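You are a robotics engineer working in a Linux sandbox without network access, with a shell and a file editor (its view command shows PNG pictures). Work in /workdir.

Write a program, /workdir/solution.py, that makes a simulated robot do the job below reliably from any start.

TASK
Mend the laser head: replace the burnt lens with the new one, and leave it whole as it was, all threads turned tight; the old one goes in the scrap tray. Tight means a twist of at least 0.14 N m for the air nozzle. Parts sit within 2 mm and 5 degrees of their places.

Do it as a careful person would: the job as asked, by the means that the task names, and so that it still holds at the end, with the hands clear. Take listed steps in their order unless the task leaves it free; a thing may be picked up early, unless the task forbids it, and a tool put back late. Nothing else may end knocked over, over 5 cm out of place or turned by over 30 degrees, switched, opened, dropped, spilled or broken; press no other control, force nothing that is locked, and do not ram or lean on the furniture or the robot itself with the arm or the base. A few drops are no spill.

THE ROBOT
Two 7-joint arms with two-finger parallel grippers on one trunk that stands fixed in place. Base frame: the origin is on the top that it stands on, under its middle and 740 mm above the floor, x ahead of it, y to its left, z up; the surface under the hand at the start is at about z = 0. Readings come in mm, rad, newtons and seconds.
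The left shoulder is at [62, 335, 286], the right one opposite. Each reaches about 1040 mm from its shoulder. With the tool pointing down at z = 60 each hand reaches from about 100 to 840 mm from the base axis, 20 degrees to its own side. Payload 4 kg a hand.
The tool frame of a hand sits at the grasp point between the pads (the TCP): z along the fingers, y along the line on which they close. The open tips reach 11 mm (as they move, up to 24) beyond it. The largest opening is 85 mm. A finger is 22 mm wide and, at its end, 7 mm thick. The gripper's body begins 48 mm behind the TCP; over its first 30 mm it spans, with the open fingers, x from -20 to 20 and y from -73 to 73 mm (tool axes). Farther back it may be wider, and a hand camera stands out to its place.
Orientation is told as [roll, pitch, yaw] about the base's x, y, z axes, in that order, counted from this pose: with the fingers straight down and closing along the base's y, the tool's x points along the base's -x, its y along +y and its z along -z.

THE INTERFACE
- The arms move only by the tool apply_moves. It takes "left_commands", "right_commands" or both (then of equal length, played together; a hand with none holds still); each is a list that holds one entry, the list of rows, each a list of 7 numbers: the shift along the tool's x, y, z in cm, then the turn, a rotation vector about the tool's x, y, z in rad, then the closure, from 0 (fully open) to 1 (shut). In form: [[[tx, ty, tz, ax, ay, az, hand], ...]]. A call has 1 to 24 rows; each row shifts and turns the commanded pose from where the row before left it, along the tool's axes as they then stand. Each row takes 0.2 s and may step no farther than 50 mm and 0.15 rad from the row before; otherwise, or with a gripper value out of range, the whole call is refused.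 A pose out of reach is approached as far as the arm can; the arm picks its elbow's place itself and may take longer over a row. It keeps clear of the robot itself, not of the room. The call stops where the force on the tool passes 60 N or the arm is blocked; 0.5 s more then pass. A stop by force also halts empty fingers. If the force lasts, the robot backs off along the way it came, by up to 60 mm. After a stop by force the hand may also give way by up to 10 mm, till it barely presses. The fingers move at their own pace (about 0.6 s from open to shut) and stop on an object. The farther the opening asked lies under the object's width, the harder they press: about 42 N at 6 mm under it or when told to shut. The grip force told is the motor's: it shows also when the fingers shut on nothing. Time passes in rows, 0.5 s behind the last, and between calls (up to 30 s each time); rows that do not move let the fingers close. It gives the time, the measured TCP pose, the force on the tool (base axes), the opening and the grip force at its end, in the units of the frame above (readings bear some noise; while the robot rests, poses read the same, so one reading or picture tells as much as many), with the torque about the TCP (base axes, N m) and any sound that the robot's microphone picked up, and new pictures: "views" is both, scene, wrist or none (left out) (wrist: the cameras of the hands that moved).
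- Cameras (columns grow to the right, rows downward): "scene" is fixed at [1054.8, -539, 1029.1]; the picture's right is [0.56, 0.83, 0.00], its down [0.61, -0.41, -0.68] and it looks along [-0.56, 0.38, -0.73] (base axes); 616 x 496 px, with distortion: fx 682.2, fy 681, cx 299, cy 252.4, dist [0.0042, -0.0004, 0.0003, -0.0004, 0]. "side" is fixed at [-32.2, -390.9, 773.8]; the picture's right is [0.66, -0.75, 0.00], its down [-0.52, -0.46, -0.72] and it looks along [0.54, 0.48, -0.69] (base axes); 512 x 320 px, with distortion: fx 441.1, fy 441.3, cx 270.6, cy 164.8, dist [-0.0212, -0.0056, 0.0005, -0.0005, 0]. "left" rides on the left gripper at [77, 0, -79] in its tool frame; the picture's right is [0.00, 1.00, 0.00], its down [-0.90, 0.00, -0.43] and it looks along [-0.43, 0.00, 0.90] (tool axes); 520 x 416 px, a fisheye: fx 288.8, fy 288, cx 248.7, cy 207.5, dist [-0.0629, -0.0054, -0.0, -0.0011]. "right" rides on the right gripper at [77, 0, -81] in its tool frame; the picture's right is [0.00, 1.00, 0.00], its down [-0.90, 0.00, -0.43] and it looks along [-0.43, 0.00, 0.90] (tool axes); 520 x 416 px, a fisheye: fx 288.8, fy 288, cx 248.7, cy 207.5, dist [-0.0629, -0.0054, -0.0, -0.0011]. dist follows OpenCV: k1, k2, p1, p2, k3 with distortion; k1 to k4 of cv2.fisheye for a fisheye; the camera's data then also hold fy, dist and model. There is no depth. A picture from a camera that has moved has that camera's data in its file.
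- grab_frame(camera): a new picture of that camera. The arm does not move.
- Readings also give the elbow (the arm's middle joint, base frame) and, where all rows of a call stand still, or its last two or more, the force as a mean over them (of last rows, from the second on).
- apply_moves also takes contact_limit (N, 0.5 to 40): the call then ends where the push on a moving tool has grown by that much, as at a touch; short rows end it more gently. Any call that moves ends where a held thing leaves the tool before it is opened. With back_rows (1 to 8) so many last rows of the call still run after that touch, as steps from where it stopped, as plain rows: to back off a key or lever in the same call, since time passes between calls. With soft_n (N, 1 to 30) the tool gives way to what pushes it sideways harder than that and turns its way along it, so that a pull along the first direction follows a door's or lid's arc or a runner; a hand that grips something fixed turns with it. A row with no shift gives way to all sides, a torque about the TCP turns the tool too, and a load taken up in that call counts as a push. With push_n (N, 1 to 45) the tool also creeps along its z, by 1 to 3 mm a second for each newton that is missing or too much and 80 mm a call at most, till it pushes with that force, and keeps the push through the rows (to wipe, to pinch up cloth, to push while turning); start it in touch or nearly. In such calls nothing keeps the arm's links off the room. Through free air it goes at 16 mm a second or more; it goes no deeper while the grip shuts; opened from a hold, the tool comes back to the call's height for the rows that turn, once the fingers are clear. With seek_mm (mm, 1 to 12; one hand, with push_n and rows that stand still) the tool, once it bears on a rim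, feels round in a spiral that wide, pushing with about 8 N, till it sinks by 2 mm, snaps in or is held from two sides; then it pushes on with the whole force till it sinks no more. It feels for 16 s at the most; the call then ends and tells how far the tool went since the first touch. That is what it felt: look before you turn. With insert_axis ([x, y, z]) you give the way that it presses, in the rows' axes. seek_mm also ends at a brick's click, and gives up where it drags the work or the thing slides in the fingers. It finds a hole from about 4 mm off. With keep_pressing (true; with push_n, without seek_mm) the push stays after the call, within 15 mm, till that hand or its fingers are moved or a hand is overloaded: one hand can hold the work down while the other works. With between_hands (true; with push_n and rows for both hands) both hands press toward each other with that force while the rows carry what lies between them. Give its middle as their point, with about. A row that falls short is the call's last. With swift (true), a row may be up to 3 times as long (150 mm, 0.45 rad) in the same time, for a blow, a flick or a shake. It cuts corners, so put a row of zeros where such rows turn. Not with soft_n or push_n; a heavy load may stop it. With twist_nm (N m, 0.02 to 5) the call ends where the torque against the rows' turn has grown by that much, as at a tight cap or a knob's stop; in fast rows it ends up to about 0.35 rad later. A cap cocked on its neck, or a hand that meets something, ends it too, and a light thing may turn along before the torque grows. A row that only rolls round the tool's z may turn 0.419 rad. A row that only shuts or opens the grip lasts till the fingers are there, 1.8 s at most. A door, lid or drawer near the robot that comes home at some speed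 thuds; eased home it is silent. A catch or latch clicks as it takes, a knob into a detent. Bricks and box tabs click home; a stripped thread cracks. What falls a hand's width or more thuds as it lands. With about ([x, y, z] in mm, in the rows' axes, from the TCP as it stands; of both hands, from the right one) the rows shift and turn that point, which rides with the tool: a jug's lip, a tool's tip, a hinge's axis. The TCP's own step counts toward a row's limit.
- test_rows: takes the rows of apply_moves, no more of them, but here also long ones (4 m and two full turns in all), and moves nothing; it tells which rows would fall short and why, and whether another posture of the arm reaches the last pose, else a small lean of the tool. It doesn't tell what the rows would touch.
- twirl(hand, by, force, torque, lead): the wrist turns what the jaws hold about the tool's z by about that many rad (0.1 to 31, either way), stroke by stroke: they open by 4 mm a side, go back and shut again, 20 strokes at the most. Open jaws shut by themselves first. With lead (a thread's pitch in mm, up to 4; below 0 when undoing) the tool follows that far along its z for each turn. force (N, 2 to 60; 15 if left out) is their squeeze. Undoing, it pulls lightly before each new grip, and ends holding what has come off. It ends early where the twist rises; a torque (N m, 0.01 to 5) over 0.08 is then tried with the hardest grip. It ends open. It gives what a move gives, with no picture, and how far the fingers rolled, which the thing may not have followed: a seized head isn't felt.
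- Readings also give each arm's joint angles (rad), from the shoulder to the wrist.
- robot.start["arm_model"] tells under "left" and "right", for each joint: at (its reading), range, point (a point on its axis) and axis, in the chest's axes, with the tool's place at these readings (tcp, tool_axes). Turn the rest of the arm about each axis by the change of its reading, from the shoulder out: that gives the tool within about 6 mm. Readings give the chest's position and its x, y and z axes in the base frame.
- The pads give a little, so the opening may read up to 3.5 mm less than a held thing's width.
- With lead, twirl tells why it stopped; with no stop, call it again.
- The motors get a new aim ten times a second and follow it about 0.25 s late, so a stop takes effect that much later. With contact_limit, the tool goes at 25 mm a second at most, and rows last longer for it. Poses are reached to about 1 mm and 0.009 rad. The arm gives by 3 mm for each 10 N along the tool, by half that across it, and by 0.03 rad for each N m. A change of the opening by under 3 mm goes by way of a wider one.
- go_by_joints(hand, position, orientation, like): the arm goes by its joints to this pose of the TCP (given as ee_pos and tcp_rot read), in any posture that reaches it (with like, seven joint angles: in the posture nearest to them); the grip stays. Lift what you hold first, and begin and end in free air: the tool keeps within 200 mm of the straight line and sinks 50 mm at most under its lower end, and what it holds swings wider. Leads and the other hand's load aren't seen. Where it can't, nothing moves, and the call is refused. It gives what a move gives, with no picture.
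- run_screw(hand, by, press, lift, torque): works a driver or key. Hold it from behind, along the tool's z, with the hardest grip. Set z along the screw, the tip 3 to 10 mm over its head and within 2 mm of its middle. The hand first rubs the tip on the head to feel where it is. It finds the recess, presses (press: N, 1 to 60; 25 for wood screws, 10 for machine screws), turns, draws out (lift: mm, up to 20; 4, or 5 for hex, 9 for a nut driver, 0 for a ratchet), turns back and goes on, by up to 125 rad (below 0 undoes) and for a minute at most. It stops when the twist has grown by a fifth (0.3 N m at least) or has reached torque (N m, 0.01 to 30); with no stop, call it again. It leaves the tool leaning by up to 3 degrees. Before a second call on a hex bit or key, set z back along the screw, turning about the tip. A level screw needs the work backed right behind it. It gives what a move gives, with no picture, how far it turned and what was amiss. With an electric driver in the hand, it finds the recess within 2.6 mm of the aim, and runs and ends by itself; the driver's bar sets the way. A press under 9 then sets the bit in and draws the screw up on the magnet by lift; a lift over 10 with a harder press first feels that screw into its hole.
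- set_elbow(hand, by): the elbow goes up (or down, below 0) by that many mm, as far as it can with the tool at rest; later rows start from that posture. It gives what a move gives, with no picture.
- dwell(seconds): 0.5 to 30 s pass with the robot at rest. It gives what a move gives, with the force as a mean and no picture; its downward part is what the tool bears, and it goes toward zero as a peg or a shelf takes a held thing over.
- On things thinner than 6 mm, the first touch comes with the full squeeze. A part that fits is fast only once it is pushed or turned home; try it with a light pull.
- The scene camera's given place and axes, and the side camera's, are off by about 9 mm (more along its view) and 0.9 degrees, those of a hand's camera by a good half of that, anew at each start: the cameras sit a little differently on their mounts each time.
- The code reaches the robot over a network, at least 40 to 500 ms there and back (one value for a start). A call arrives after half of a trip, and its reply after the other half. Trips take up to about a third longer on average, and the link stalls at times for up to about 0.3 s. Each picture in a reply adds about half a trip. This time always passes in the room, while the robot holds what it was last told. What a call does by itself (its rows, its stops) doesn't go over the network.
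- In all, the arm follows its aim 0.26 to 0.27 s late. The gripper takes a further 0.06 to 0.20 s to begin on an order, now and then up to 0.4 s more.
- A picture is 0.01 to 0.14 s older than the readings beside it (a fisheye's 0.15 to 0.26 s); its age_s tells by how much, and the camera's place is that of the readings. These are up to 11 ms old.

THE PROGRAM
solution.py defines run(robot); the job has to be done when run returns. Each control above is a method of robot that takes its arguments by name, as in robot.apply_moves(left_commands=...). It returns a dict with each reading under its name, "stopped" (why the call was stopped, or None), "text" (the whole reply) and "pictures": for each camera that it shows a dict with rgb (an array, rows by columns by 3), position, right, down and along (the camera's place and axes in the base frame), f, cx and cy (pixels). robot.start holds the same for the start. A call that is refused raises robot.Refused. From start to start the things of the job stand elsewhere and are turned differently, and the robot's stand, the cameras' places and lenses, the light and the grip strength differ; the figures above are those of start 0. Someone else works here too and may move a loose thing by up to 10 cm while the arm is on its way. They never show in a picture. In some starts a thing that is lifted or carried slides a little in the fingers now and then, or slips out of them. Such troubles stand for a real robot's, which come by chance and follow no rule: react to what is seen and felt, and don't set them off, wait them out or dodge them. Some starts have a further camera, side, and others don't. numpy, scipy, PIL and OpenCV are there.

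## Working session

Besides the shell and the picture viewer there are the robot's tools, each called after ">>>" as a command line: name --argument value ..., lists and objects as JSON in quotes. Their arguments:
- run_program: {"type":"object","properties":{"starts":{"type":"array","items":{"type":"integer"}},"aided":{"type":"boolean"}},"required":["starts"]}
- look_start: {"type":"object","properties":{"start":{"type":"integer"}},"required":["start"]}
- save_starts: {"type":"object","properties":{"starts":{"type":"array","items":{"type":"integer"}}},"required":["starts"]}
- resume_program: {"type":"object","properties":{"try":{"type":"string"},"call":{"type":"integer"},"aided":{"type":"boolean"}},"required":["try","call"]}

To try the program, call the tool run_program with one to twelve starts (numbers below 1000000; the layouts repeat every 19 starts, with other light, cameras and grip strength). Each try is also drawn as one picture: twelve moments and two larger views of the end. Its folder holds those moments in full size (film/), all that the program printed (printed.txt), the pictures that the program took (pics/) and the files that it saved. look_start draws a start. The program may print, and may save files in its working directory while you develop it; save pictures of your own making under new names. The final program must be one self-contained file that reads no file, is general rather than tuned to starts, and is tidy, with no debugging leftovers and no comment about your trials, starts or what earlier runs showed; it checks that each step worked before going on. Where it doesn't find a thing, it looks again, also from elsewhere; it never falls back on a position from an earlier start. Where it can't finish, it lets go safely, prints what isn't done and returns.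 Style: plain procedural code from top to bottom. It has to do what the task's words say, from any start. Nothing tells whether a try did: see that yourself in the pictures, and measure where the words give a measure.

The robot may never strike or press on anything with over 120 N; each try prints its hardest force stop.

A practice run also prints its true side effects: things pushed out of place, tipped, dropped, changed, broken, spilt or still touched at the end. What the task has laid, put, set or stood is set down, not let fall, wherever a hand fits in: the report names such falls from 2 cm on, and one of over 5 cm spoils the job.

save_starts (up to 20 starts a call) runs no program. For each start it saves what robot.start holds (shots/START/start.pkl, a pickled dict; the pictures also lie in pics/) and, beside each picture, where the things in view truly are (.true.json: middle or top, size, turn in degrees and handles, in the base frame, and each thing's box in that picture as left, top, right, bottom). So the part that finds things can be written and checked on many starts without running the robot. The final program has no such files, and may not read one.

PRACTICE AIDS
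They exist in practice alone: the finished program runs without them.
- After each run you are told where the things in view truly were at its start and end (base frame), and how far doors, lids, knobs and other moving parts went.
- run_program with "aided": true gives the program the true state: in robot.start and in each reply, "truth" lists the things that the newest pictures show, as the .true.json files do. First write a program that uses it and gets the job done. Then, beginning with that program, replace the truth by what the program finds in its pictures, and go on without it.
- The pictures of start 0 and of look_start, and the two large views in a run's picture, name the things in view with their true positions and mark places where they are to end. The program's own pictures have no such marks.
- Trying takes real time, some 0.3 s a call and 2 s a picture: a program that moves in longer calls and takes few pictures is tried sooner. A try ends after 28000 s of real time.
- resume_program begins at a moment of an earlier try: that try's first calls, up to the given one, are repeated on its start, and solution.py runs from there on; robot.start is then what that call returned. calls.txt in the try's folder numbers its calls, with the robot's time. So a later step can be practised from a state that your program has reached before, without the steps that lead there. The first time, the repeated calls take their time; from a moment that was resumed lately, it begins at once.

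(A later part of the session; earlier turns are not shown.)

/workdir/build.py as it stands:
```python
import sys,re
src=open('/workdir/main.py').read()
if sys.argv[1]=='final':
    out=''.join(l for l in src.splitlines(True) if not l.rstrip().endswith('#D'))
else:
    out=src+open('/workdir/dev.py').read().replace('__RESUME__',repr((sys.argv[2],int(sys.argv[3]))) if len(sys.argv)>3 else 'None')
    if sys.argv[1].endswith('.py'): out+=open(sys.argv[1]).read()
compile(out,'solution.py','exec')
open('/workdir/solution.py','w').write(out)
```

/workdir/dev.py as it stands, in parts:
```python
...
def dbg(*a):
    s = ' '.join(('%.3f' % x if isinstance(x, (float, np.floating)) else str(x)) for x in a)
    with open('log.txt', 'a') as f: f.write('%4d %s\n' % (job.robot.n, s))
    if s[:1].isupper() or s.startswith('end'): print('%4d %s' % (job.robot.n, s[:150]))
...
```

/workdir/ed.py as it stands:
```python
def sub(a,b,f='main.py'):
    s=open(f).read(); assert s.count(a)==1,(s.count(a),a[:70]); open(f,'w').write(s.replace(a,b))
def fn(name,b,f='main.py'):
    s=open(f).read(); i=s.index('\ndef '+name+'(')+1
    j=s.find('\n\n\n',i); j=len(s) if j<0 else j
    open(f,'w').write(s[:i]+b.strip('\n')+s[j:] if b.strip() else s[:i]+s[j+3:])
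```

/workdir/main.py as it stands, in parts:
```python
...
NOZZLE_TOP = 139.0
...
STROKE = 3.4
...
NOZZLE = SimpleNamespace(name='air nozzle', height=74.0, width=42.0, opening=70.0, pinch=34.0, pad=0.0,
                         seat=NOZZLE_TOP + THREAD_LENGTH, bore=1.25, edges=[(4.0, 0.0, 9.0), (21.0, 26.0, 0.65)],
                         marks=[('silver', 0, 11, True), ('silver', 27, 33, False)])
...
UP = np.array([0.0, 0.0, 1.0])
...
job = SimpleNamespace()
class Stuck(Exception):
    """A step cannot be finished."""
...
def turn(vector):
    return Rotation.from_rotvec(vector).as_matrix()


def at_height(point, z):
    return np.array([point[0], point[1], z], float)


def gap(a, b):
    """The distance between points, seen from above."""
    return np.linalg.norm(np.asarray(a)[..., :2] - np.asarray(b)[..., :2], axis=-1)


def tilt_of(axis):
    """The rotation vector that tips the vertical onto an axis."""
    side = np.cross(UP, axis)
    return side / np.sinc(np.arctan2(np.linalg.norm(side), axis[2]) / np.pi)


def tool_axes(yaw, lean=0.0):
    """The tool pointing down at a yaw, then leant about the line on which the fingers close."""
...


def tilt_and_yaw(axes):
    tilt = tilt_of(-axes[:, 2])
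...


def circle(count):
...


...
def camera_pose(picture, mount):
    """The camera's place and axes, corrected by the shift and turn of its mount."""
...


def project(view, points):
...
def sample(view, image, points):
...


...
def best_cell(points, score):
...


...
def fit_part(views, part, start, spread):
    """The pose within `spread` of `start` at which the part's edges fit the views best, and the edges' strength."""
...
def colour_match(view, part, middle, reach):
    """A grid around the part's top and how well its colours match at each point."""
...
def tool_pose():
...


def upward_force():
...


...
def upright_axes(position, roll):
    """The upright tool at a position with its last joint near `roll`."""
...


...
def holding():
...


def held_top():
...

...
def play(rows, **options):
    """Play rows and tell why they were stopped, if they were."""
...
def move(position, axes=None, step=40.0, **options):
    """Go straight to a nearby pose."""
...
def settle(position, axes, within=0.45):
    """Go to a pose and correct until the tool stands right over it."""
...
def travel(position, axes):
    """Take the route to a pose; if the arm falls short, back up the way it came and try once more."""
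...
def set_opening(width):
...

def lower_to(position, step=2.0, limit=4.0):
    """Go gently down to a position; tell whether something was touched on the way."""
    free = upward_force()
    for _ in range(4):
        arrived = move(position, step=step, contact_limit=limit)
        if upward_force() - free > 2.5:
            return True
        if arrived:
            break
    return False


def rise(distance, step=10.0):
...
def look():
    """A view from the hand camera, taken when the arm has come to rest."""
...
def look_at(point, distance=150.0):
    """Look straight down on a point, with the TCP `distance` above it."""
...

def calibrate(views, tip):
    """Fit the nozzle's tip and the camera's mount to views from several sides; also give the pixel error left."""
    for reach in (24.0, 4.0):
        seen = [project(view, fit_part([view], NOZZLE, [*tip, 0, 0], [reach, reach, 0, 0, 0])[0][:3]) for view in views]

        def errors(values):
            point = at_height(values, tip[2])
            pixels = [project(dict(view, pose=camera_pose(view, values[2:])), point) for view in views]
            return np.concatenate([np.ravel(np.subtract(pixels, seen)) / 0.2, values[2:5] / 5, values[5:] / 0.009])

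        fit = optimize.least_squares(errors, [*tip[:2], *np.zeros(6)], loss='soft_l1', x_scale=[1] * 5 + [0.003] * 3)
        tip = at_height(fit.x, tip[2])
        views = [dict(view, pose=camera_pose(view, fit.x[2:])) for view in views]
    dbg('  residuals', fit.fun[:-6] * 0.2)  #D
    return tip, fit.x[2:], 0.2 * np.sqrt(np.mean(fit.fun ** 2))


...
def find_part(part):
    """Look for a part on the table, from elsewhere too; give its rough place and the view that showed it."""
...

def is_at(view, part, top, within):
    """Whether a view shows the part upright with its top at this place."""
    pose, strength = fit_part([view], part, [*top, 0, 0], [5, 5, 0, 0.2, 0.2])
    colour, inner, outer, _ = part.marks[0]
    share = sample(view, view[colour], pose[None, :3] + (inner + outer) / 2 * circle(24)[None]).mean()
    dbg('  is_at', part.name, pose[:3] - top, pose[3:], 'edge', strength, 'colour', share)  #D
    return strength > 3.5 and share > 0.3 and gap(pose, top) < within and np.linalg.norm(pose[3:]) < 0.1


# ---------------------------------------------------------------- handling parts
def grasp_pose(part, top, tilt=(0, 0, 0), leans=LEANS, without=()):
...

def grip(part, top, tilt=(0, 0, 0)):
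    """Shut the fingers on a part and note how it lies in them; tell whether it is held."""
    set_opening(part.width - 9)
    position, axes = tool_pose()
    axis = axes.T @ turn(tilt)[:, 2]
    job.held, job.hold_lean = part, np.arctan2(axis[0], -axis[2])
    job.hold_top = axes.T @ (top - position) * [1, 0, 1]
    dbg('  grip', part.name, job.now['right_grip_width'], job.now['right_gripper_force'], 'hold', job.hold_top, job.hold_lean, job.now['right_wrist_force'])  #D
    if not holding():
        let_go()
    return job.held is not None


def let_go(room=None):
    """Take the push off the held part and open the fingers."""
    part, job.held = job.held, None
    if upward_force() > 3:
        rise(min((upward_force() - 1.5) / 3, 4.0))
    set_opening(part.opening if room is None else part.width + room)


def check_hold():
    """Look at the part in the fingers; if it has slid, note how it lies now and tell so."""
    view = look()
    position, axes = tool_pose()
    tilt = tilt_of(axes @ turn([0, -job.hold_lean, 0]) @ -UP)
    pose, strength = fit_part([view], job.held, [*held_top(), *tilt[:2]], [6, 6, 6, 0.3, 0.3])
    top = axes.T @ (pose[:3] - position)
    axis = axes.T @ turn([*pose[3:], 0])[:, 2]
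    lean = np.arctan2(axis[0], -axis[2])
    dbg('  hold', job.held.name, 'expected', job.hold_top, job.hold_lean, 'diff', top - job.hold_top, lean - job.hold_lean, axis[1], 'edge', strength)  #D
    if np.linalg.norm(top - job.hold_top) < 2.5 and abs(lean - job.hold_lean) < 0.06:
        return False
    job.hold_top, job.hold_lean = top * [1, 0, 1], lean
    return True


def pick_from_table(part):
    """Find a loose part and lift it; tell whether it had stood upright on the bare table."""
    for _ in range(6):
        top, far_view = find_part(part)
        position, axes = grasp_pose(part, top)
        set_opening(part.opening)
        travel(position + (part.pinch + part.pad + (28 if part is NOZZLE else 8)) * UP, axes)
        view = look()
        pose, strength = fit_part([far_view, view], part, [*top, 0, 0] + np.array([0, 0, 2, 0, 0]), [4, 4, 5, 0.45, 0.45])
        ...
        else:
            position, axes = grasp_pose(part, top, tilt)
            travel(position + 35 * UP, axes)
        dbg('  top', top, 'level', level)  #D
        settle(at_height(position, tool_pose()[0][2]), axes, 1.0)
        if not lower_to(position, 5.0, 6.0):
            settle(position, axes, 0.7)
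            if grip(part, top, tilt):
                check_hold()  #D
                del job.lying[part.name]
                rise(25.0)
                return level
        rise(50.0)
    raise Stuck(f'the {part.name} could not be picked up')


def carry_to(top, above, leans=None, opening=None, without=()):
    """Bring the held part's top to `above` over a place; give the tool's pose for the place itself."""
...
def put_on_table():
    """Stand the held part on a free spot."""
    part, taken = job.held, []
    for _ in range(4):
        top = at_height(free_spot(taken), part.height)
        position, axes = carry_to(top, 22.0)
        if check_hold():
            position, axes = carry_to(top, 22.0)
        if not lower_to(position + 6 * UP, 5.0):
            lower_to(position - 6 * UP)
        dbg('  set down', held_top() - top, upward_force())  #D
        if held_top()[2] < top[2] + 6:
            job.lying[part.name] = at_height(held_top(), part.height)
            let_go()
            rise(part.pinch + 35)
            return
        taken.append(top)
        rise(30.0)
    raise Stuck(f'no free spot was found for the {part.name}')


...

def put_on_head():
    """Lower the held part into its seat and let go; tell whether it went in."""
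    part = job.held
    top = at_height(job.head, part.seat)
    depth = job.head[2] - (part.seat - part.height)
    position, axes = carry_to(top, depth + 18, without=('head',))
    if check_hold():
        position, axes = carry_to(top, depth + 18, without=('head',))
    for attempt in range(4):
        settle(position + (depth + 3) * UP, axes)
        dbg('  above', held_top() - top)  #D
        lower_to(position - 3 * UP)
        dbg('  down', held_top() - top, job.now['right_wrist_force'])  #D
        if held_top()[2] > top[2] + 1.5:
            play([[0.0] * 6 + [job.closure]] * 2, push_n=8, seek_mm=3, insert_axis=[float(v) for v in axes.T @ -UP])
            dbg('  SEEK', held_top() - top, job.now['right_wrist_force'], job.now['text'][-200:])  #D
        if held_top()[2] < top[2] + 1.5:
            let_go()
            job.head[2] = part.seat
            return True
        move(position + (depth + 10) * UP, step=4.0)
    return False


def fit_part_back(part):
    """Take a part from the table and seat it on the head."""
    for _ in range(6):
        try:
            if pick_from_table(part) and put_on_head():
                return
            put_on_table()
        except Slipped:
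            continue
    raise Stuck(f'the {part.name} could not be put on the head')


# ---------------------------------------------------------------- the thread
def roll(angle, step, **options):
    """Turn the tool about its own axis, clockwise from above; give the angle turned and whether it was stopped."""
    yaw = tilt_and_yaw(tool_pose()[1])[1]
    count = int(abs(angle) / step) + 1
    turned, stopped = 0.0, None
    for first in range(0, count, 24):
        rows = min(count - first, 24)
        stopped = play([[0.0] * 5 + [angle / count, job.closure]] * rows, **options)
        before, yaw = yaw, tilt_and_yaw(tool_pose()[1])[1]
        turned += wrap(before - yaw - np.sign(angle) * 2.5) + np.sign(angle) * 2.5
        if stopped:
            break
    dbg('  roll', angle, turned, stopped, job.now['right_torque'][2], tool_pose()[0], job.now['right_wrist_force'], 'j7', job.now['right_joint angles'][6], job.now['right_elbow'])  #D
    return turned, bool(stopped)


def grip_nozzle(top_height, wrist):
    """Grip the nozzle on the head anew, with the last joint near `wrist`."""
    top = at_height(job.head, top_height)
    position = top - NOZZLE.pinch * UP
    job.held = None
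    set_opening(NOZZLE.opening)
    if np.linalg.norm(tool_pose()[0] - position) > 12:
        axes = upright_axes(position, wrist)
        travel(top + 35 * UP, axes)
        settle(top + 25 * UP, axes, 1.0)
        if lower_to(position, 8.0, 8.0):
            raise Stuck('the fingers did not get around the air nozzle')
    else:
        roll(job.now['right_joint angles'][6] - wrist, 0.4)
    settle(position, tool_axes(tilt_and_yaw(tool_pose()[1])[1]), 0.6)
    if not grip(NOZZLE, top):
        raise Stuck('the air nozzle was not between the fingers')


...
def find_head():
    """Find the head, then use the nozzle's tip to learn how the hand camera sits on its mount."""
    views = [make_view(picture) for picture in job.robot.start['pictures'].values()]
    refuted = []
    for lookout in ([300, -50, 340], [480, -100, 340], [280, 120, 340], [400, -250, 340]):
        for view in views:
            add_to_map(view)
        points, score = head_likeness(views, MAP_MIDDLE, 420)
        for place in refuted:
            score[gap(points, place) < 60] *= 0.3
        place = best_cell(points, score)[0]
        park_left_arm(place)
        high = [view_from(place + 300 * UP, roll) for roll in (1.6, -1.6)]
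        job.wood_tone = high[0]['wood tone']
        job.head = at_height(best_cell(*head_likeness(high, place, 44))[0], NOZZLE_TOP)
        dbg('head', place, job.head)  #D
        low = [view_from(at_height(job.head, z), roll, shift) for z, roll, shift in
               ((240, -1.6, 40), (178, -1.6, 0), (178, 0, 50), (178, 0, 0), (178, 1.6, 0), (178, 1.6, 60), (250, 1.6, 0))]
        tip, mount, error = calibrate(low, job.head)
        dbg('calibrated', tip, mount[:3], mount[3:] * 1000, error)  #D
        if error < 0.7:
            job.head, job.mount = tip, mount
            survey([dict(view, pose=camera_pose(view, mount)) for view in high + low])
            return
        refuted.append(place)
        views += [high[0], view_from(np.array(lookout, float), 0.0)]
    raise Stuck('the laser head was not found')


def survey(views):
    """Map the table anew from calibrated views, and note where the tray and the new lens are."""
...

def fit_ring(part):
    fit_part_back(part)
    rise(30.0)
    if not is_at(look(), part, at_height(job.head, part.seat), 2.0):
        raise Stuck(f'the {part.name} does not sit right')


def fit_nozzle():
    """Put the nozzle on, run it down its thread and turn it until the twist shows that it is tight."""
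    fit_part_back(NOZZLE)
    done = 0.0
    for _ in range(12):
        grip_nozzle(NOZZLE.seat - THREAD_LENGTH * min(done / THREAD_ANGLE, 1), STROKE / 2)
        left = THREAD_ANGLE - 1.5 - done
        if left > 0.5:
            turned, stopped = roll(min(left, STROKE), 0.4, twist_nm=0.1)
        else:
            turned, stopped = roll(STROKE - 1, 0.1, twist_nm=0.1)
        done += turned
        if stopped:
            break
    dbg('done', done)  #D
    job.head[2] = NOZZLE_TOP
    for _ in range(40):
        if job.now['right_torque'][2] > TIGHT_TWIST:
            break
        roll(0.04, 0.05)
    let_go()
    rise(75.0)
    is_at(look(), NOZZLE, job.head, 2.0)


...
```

View /workdir/pics/a.png

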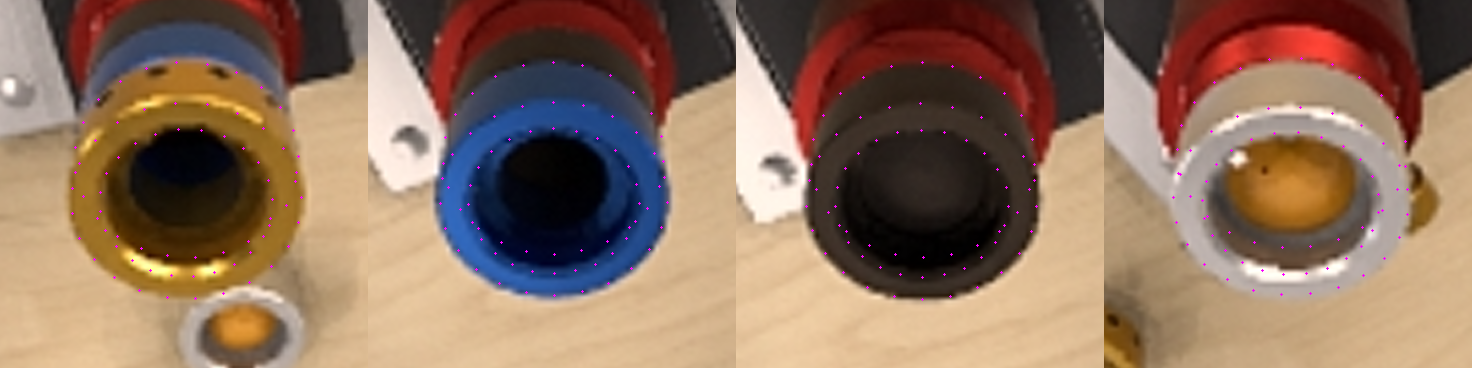

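```bash
cd /workdir; python - <<'E'
from ed import *
fn('lower_to','''
def lower_to(position, step=2.0, limit=4.0):
    """Go gently down to a position; tell whether something stopped the tool twice at the same height."""
    height = np.inf
    for _ in range(8):
        if move(position, step=step, contact_limit=limit):
            return False
        before, height = height, tool_pose()[0][2]
        if before - height < 0.4:
            break
    return True
''')
fn('is_at','''
def is_at(view, part, top, within):
    """Whether a view shows the part upright with its top at this place."""
    pose, strength = fit_part([view], part, [*top, 0, 0], [6, 6, 0, 0, 0])
    colour, inner, outer, _ = part.marks[0]
    share = sample(view, view[colour], pose[None, :3] + (inner + outer) / 2 * circle(24)[None]).mean()
    dbg('  is_at', part.name, tool_pose()[1].T @ (pose[:3] - top), 'edge', strength, 'colour', share)  #D
    return strength > 5 and share > 0.3 and gap(pose, top) < within
''')
fn('let_go','''
def let_go(room=None):
    """Take any push off the held part and open the fingers."""
    if upward_force() > 3:
        rise(min((upward_force() - 1.5) / 3, 4.0))
    part, job.held = job.held, None
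    set_opening(part.opening if room is None else part.width + room)
''')
fn('grip','''
def grip(part, top, tilt=(0, 0, 0)):
    """Shut the fingers on a part and note how it lies in them; tell whether it is held."""
    set_opening(part.width - 9)
    position, axes = tool_pose()
    axis = axes.T @ turn(tilt)[:, 2]
    job.held, job.hold_lean = part, np.arctan2(axis[0], -axis[2])
    job.hold_top = axes.T @ (top - position) * [1, 0, 1]
    dbg('  grip', part.name, job.now['right_grip_width'], job.now['right_gripper_force'], 'hold', job.hold_top, job.hold_lean, job.now['right_wrist_force'])  #D
    if not holding():
        job.held = None
        set_opening(part.opening)
    return job.held is not None
''')
fn('check_hold','''
def sits_as_gripped():
    """Look at the part in the fingers and refine how it lies there; tell whether it has kept its place."""
    view = look()
    position, axes = tool_pose()
    tilt = tilt_of(axes @ turn([0, -job.hold_lean, 0]) @ -UP)[:2]
    pose, strength = fit_part([view], job.held, [*held_top(), *tilt], [8, 8, 0, 0.4, 0.4])
    shift = axes.T @ (pose[:3] - held_top())
    lean = (axes.T @ [*(pose[3:] - tilt), 0])[1]
    dbg('  hold', job.held.name, job.hold_top, job.hold_lean, 'shift', shift, 'lean', lean, 'edge', strength)  #D
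    if abs(shift[0]) > 2.2 or abs(shift[1]) > 3 or abs(lean) > (0.05 if job.held is NOZZLE else 0.13):
        dbg('SLID', job.held.name, shift, lean, strength)  #D
        return False
    job.hold_top = job.hold_top + shift * [0.0 if job.held is NOZZLE else 0.5, 1, 0]
    return True
''')
fn('pick_from_table','''
def pick_up(part, top, far_view):
    """Look closely at a part seen near `top` and lift it; tell whether it stood upright on the bare table."""
    position, axes = grasp_pose(part, top)
    set_opening(part.opening)
    travel(position + (part.pinch + part.pad + (28 if part is NOZZLE else 8)) * UP, axes)
    view = look()
    pose, strength = fit_part([far_view, view], part, [*(top + 2 * UP), 0, 0], [4, 4, 5, 0.45, 0.45])
    match = colour_match(view, part, pose[:3], 8.0)[1].max()
    dbg('  two views', pose, strength, 'match', match)  #D
    if match < 0.1:
        return False
    upright = np.linalg.norm(pose[3:]) < 0.14
    on_table = upright and abs(pose[2] - part.height + 0.5) < 2.2
    if upright:
        height = part.height if on_table else pose[2]
        pose = fit_part([view], part, [*pose[:2], height, 0, 0], [3, 3, 0, 0, 0])[0]
    top, tilt = pose[:3], np.array([*pose[3:], 0.0])
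    if upright:
        position = top - part.pinch * UP - part.pad * axes[:, 2]
    else:
        position, axes = grasp_pose(part, top, tilt)
        travel(position + 35 * UP, axes)
    dbg('  top', top, 'on table', on_table)  #D
    settle(at_height(position, tool_pose()[0][2]), axes, 1.0)
    if not lower_to(position, 5.0, 6.0):
        settle(position, axes, 0.7)
        if grip(part, top, tilt):
            job.lying.pop(part.name, None)
            rise(25.0)
            return on_table
    rise(50.0)
    return False


def pick_from_table(part):
    """Find a loose part and lift it; tell whether it stood upright on the bare table."""
    for _ in range(6):
        on_table = pick_up(part, *find_part(part))
        if job.held is not None:
            return on_table
    raise Stuck(f'the {part.name} could not be picked up')
''')
sub('''        position, axes = carry_to(top, 22.0)
        if check_hold():
            position, axes = carry_to(top, 22.0)
        if not lower_to(position + 6 * UP, 5.0):
            lower_to(position - 6 * UP)
        dbg('  set down', held_top() - top, upward_force())  #D
        if held_top()[2] < top[2] + 6:''','''        position, axes = carry_to(top, 22.0)
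        sits_as_gripped()  #D
        lower_to(position - 9 * UP, 3.0)
        dbg('  set down', held_top() - top, upward_force())  #D
        if held_top()[2] < top[2] + 12:''')
sub("                check_hold()  #D\n","")
sub('''    check_hold()  #D
    if not lower_to(position + 10 * UP, 5.0):
        lower_to(position - 8 * UP)
''','''    lower_to(position - 8 * UP, 3.0)
''')
fn('put_on_head','''
def put_on_head():
    """Lower the held part into its seat and let go; tell whether it went in."""
    part = job.held
    top = at_height(job.head, part.seat)
    depth = job.head[2] - (part.seat - part.height)
    axes = carry_to(top, depth + 18, without=('head',))[1]
    for attempt in range(3):
        if not sits_as_gripped():
            break
        position = top - axes @ job.hold_top
        settle(position + (depth + 3) * UP, axes)
        dbg('  above', held_top() - top)  #D
        for _ in range(2):
            lower_to(position - 3 * UP)
            dbg('  down', held_top() - top, job.now['right_wrist_force'])  #D
            if held_top()[2] < top[2] + 1.3:
                break
        else:
            play([[0.0] * 6 + [job.closure]] * 2, push_n=8, seek_mm=3, insert_axis=[float(v) for v in axes.T @ -UP])
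            dbg('SEEK', part.name, held_top() - top, job.now['right_wrist_force'], job.now['text'][-200:])  #D
        if held_top()[2] < top[2] + 1.3:
            let_go()
            return True
        move(at_height(tool_pose()[0], position[2] + depth + 12), step=4.0)
    return False
''')
fn('fit_part_back','''
def fit_part_back(part):
    """Take a part from the table and seat it on the head. A grip that is in doubt is taken anew on the table."""
    for _ in range(8):
        try:
            if job.held is None and pick_from_table(part) and put_on_head():
                return
            put_on_table()
        except Slipped:
            continue
    raise Stuck(f'the {part.name} could not be put on the head')
''')
fn('fit_ring','''
def fit_ring(part):
    """Seat a ring on the stack and check it; one that sits badly is taken off again."""
    top = at_height(job.head, part.seat)
    for _ in range(3):
        fit_part_back(part)
        job.head[2] = part.seat
        rise(32.0)
        if is_at(look(), part, top, 2.5):
            return
        dbg('BADLY SEATED', part.name)  #D
        view = look_at(top, 90.0)
        if is_at(view, part, top, 2.0):
            return
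        job.head[2] = part.seat - 12
        seen, match = best_cell(*colour_match(view, part, top, 15.0))
        if match > 0.15:
            pick_up(part, seen, view)
    raise Stuck(f'the {part.name} does not sit right')
''')
sub("    fit_part_back(NOZZLE)\n","    fit_part_back(NOZZLE)\n    job.head[2] = NOZZLE.seat\n")
sub('''            job.head, job.mount = tip, mount
            survey(''','''            job.head, job.mount = tip, mount
            for wrist in (1.6, -1.6):
                straddle_nozzle(NOZZLE_TOP + 5, wrist)
                low.append(look())
            tip, mount, error = calibrate(low, job.head, mount)
            dbg('calibrated', tip, mount[:3], mount[3:] * 1000, error)  #D
            job.head, job.mount = tip, mount
            survey(''')
fn('calibrate','''
def calibrate(views, tip, mount=None):
    """Fit the nozzle's tip and the camera's mount to views from several sides; also give the pixel error left."""
    reach, mount = (24.0, np.zeros(6)) if mount is None else (4.0, mount)
    views = [dict(view, pose=camera_pose(view, mount)) for view in views]
    seen = [project(view, fit_part([view], NOZZLE, [*tip, 0, 0], [reach, reach, 0, 0, 0])[0][:3]) for view in views]

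    def errors(values):
        point = at_height(values, tip[2])
        pixels = [project(dict(view, pose=camera_pose(view, values[2:])), point) for view in views]
        return np.concatenate([np.ravel(np.subtract(pixels, seen)) / 0.2, values[2:5] / 5, values[5:] / 0.009])

    fit = optimize.least_squares(errors, [*tip[:2], *mount], loss='soft_l1', x_scale=[1] * 5 + [0.003] * 3)
    dbg('  residuals', fit.fun[:-6] * 0.2)  #D
    return at_height(fit.x, tip[2]), fit.x[2:], 0.2 * np.sqrt(np.mean(fit.fun ** 2))
''')
fn('grip_nozzle','''
def straddle_nozzle(top_height, wrist):
    """Set the open fingers around the nozzle on the head, with the last joint near `wrist`."""
    top = at_height(job.head, top_height)
    position = top - NOZZLE.pinch * UP
    job.held = None
    set_opening(NOZZLE.opening)
    if np.linalg.norm(tool_pose()[0] - position) > 12:
        axes = upright_axes(position, wrist)
        travel(top + 35 * UP, axes)
        settle(top + 25 * UP, axes, 1.0)
        if lower_to(position, 8.0, 8.0):
            raise Stuck('the fingers did not get around the air nozzle')
    else:
        roll(np.clip(job.now['right_joint angles'][6] - wrist, -STROKE, STROKE), 0.4)
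    settle(position, tool_axes(tilt_and_yaw(tool_pose()[1])[1]), 0.7)


def grip_nozzle(top_height, wrist):
    straddle_nozzle(top_height, wrist)
    if not grip(NOZZLE, at_height(job.head, top_height)):
        raise Stuck('the air nozzle was not between the fingers')
''')
sub("    count = int(abs(angle) / step) + 1\n    turned","    count = int(abs(angle) / step) + 1\n    turned")
E
python build.py dev
```

```text
(no output)
```

>>> run_program --starts '[7,11,12,18]' --aided true

```text
start 7: the program ran to its end; ended at 434 s after 308 calls; force stops 0; side effects: none; picture: runs/021_start7/film.png
truly, at the start (base frame, mm): new lens middle [381.0, 208.0, 9.0], turned 123.0 degrees; air nozzle middle [287.0, 228.0, 102.0], turned -96.0 degrees; head scrap top [253.0, -19.0, 4.0], turned -36.0 degrees; leaflet middle [546.0, 248.0, 133.0], turned -96.0 degrees; scrap tray middle [253.0, -19.0, 11.0], turned -36.0 degrees
truly, at the end (base frame, mm): new lens middle [288.0, 228.0, 79.0], turned 124.0 degrees; air nozzle middle [287.0, 228.0, 102.0], turned -96.0 degrees; burnt lens middle [253.0, -17.0, 13.0], turned -16.0 degrees; head scrap top [253.0, -19.0, 4.0], turned -36.0 degrees; leaflet middle [546.0, 248.0, 133.0], turned -96.0 degrees; scrap tray middle [253.0, -19.0, 11.0], turned -36.0 degrees
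 297 STOP stopped in row 16 (right hand): the torque grew by the amount asked; the commanded pose is now the measured one
The laser head is mended.
 308 end t 433.700 real 516

start 11: the program ran to its end; ended at 182 s after 106 calls; force stops 0; side effects: none; picture: runs/021_start11/film.png
truly, at the start (base frame, mm): new lens middle [606.0, -51.0, 11.0], turned -56.0 degrees; air nozzle middle [472.0, -63.0, 102.0], turned -6.0 degrees; head scrap top [742.0, -116.0, 4.0], turned -6.0 degrees; leaflet middle [417.0, 188.0, 133.0], turned -14.0 degrees
truly, at the end (base frame, mm): new lens middle [606.0, -51.0, 11.0], turned -56.0 degrees; air nozzle middle [472.0, -63.0, 105.0], turned 12.0 degrees; head scrap top [742.0, -116.0, 4.0], turned -6.0 degrees; leaflet middle [417.0, 188.0, 133.0], turned -14.0 degrees; scrap tray middle [742.0, -116.0, 11.0], turned -6.0 degrees
  84 STOP stopped in row 11 (right hand): the held thing left the tool; the commanded pose is now the measured one
  84 SLIPPED air nozzle [472.5 -63.8 168.1] 32.600
Stopped: the air ring could not be taken off. Not done: take the air ring off; take the spacer off; put the burnt lens in the scrap tray; fit the new lens; fit the spacer; fit the air ring; screw the air nozzle on tight
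 106 end t 181.700 real 181

start 12: the program ran to its end; ended at 432 s after 344 calls; force stops 0; side effects: none; picture: runs/021_start12/film.png
truly, at the start (base frame, mm): new lens middle [497.0, -17.0, 9.0], turned 127.0 degrees; air nozzle middle [572.0, -63.0, 102.0], turned -6.0 degrees; head scrap top [842.0, -116.0, 4.0], turned -6.0 degrees; leaflet middle [624.0, 182.0, 133.0], turned -16.0 degrees
truly, at the end (base frame, mm): new lens middle [571.0, -63.0, 79.0], turned 126.0 degrees; spacer ring middle [572.0, -63.0, 91.0], turned -5.0 degrees; air ring middle [572.0, -62.0, 103.0], turned -15.0 degrees; air nozzle middle [437.0, -106.0, 37.0], turned -62.0 degrees; burnt lens middle [854.0, -116.0, 13.0], turned 5.0 degrees; head scrap top [843.0, -116.0, 4.0], turned -6.0 degrees; leaflet middle [624.0, 182.0, 133.0], turned -16.0 degrees; scrap tray middle [843.0, -116.0, 11.0], turned -6.0 degrees
 252 SLID air nozzle [ 6.36  1.12 -1.27] -0.462 5.730
Stopped: the air nozzle could not be picked up. Not done: screw the air nozzle on tight
 344 end t 432.400 real 502

start 18: the program ran to its end; ended at 163 s after 94 calls; force stops 0; side effects: head nozzle is still touched; picture: runs/021_start18/film.png
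truly, at the start (base frame, mm): new lens middle [37.0, -113.0, 9.0], turned 157.0 degrees; air nozzle middle [237.0, 28.0, 102.0], turned -96.0 degrees; head scrap top [127.0, -168.0, 4.0], turned -77.0 degrees; leaflet middle [517.0, -71.0, 133.0], turned -98.0 degrees
truly, at the end (base frame, mm): new lens middle [37.0, -113.0, 9.0], turned 157.0 degrees; spacer ring middle [282.0, 125.0, 9.0], turned 19.0 degrees; air ring middle [274.0, 160.0, 9.0], turned 52.0 degrees; air nozzle middle [265.0, 138.0, 123.0], turned -93.0 degrees; burnt lens middle [250.0, 76.0, 23.0], turned -25.0 degrees; head scrap top [127.0, -168.0, 4.0], turned -77.0 degrees; leaflet middle [517.0, -71.0, 133.0], turned -98.0 degrees; scrap tray middle [127.0, -168.0, 11.0], turned -77.0 degrees
  82 TRAVEL SHORT [263.89 140.13  62.  ] [265.6 143.1  72.9] None
  85 TRAVEL SHORT [263.89 140.13  62.  ] [263.9 141.1  69.3] None
Stopped: the arm did not get where it should. Not done: take the air nozzle off; take the air ring off; take the spacer off; put the burnt lens in the scrap tray; fit the new lens; fit the spacer; fit the air ring; screw the air nozzle on tight
  89 TRAVEL SHORT [263.89 140.13  62.  ] [265.  142.   68.7] None
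  92 TRAVEL SHORT [263.89 140.13  62.  ] [264.  141.4  71.2] None
Traceback (most recent call last):
  File "solution.py", line 1110, in run
    try: _run(p)
         ~~~~^^^
  File "solution.py", line 1057, in run
    clear_hand()
    ~~~~~~~~~~^^
  File "solution.py", line 1029, in clear_hand
    put_on_table()
    ~~~~~~~~~~~~^^
  File "solution.py", line 725, in put_on_table
    position, axes = carry_to(top, 22.0)
                     ~~~~~~~~^^^^^^^^^^^
  File "solution.py", line 716, in carry_to
    travel(position + above * UP, axes)
    ~~~~~~^^^^^^^^^^^^^^^^^^^^^^^^^^^^^
  File "solution.py", line 447, in travel
    raise Stuck('the arm did not get where it should')
<run_path>.Stuck: the arm did not get where it should

  94 end t 162.900 real 164
```

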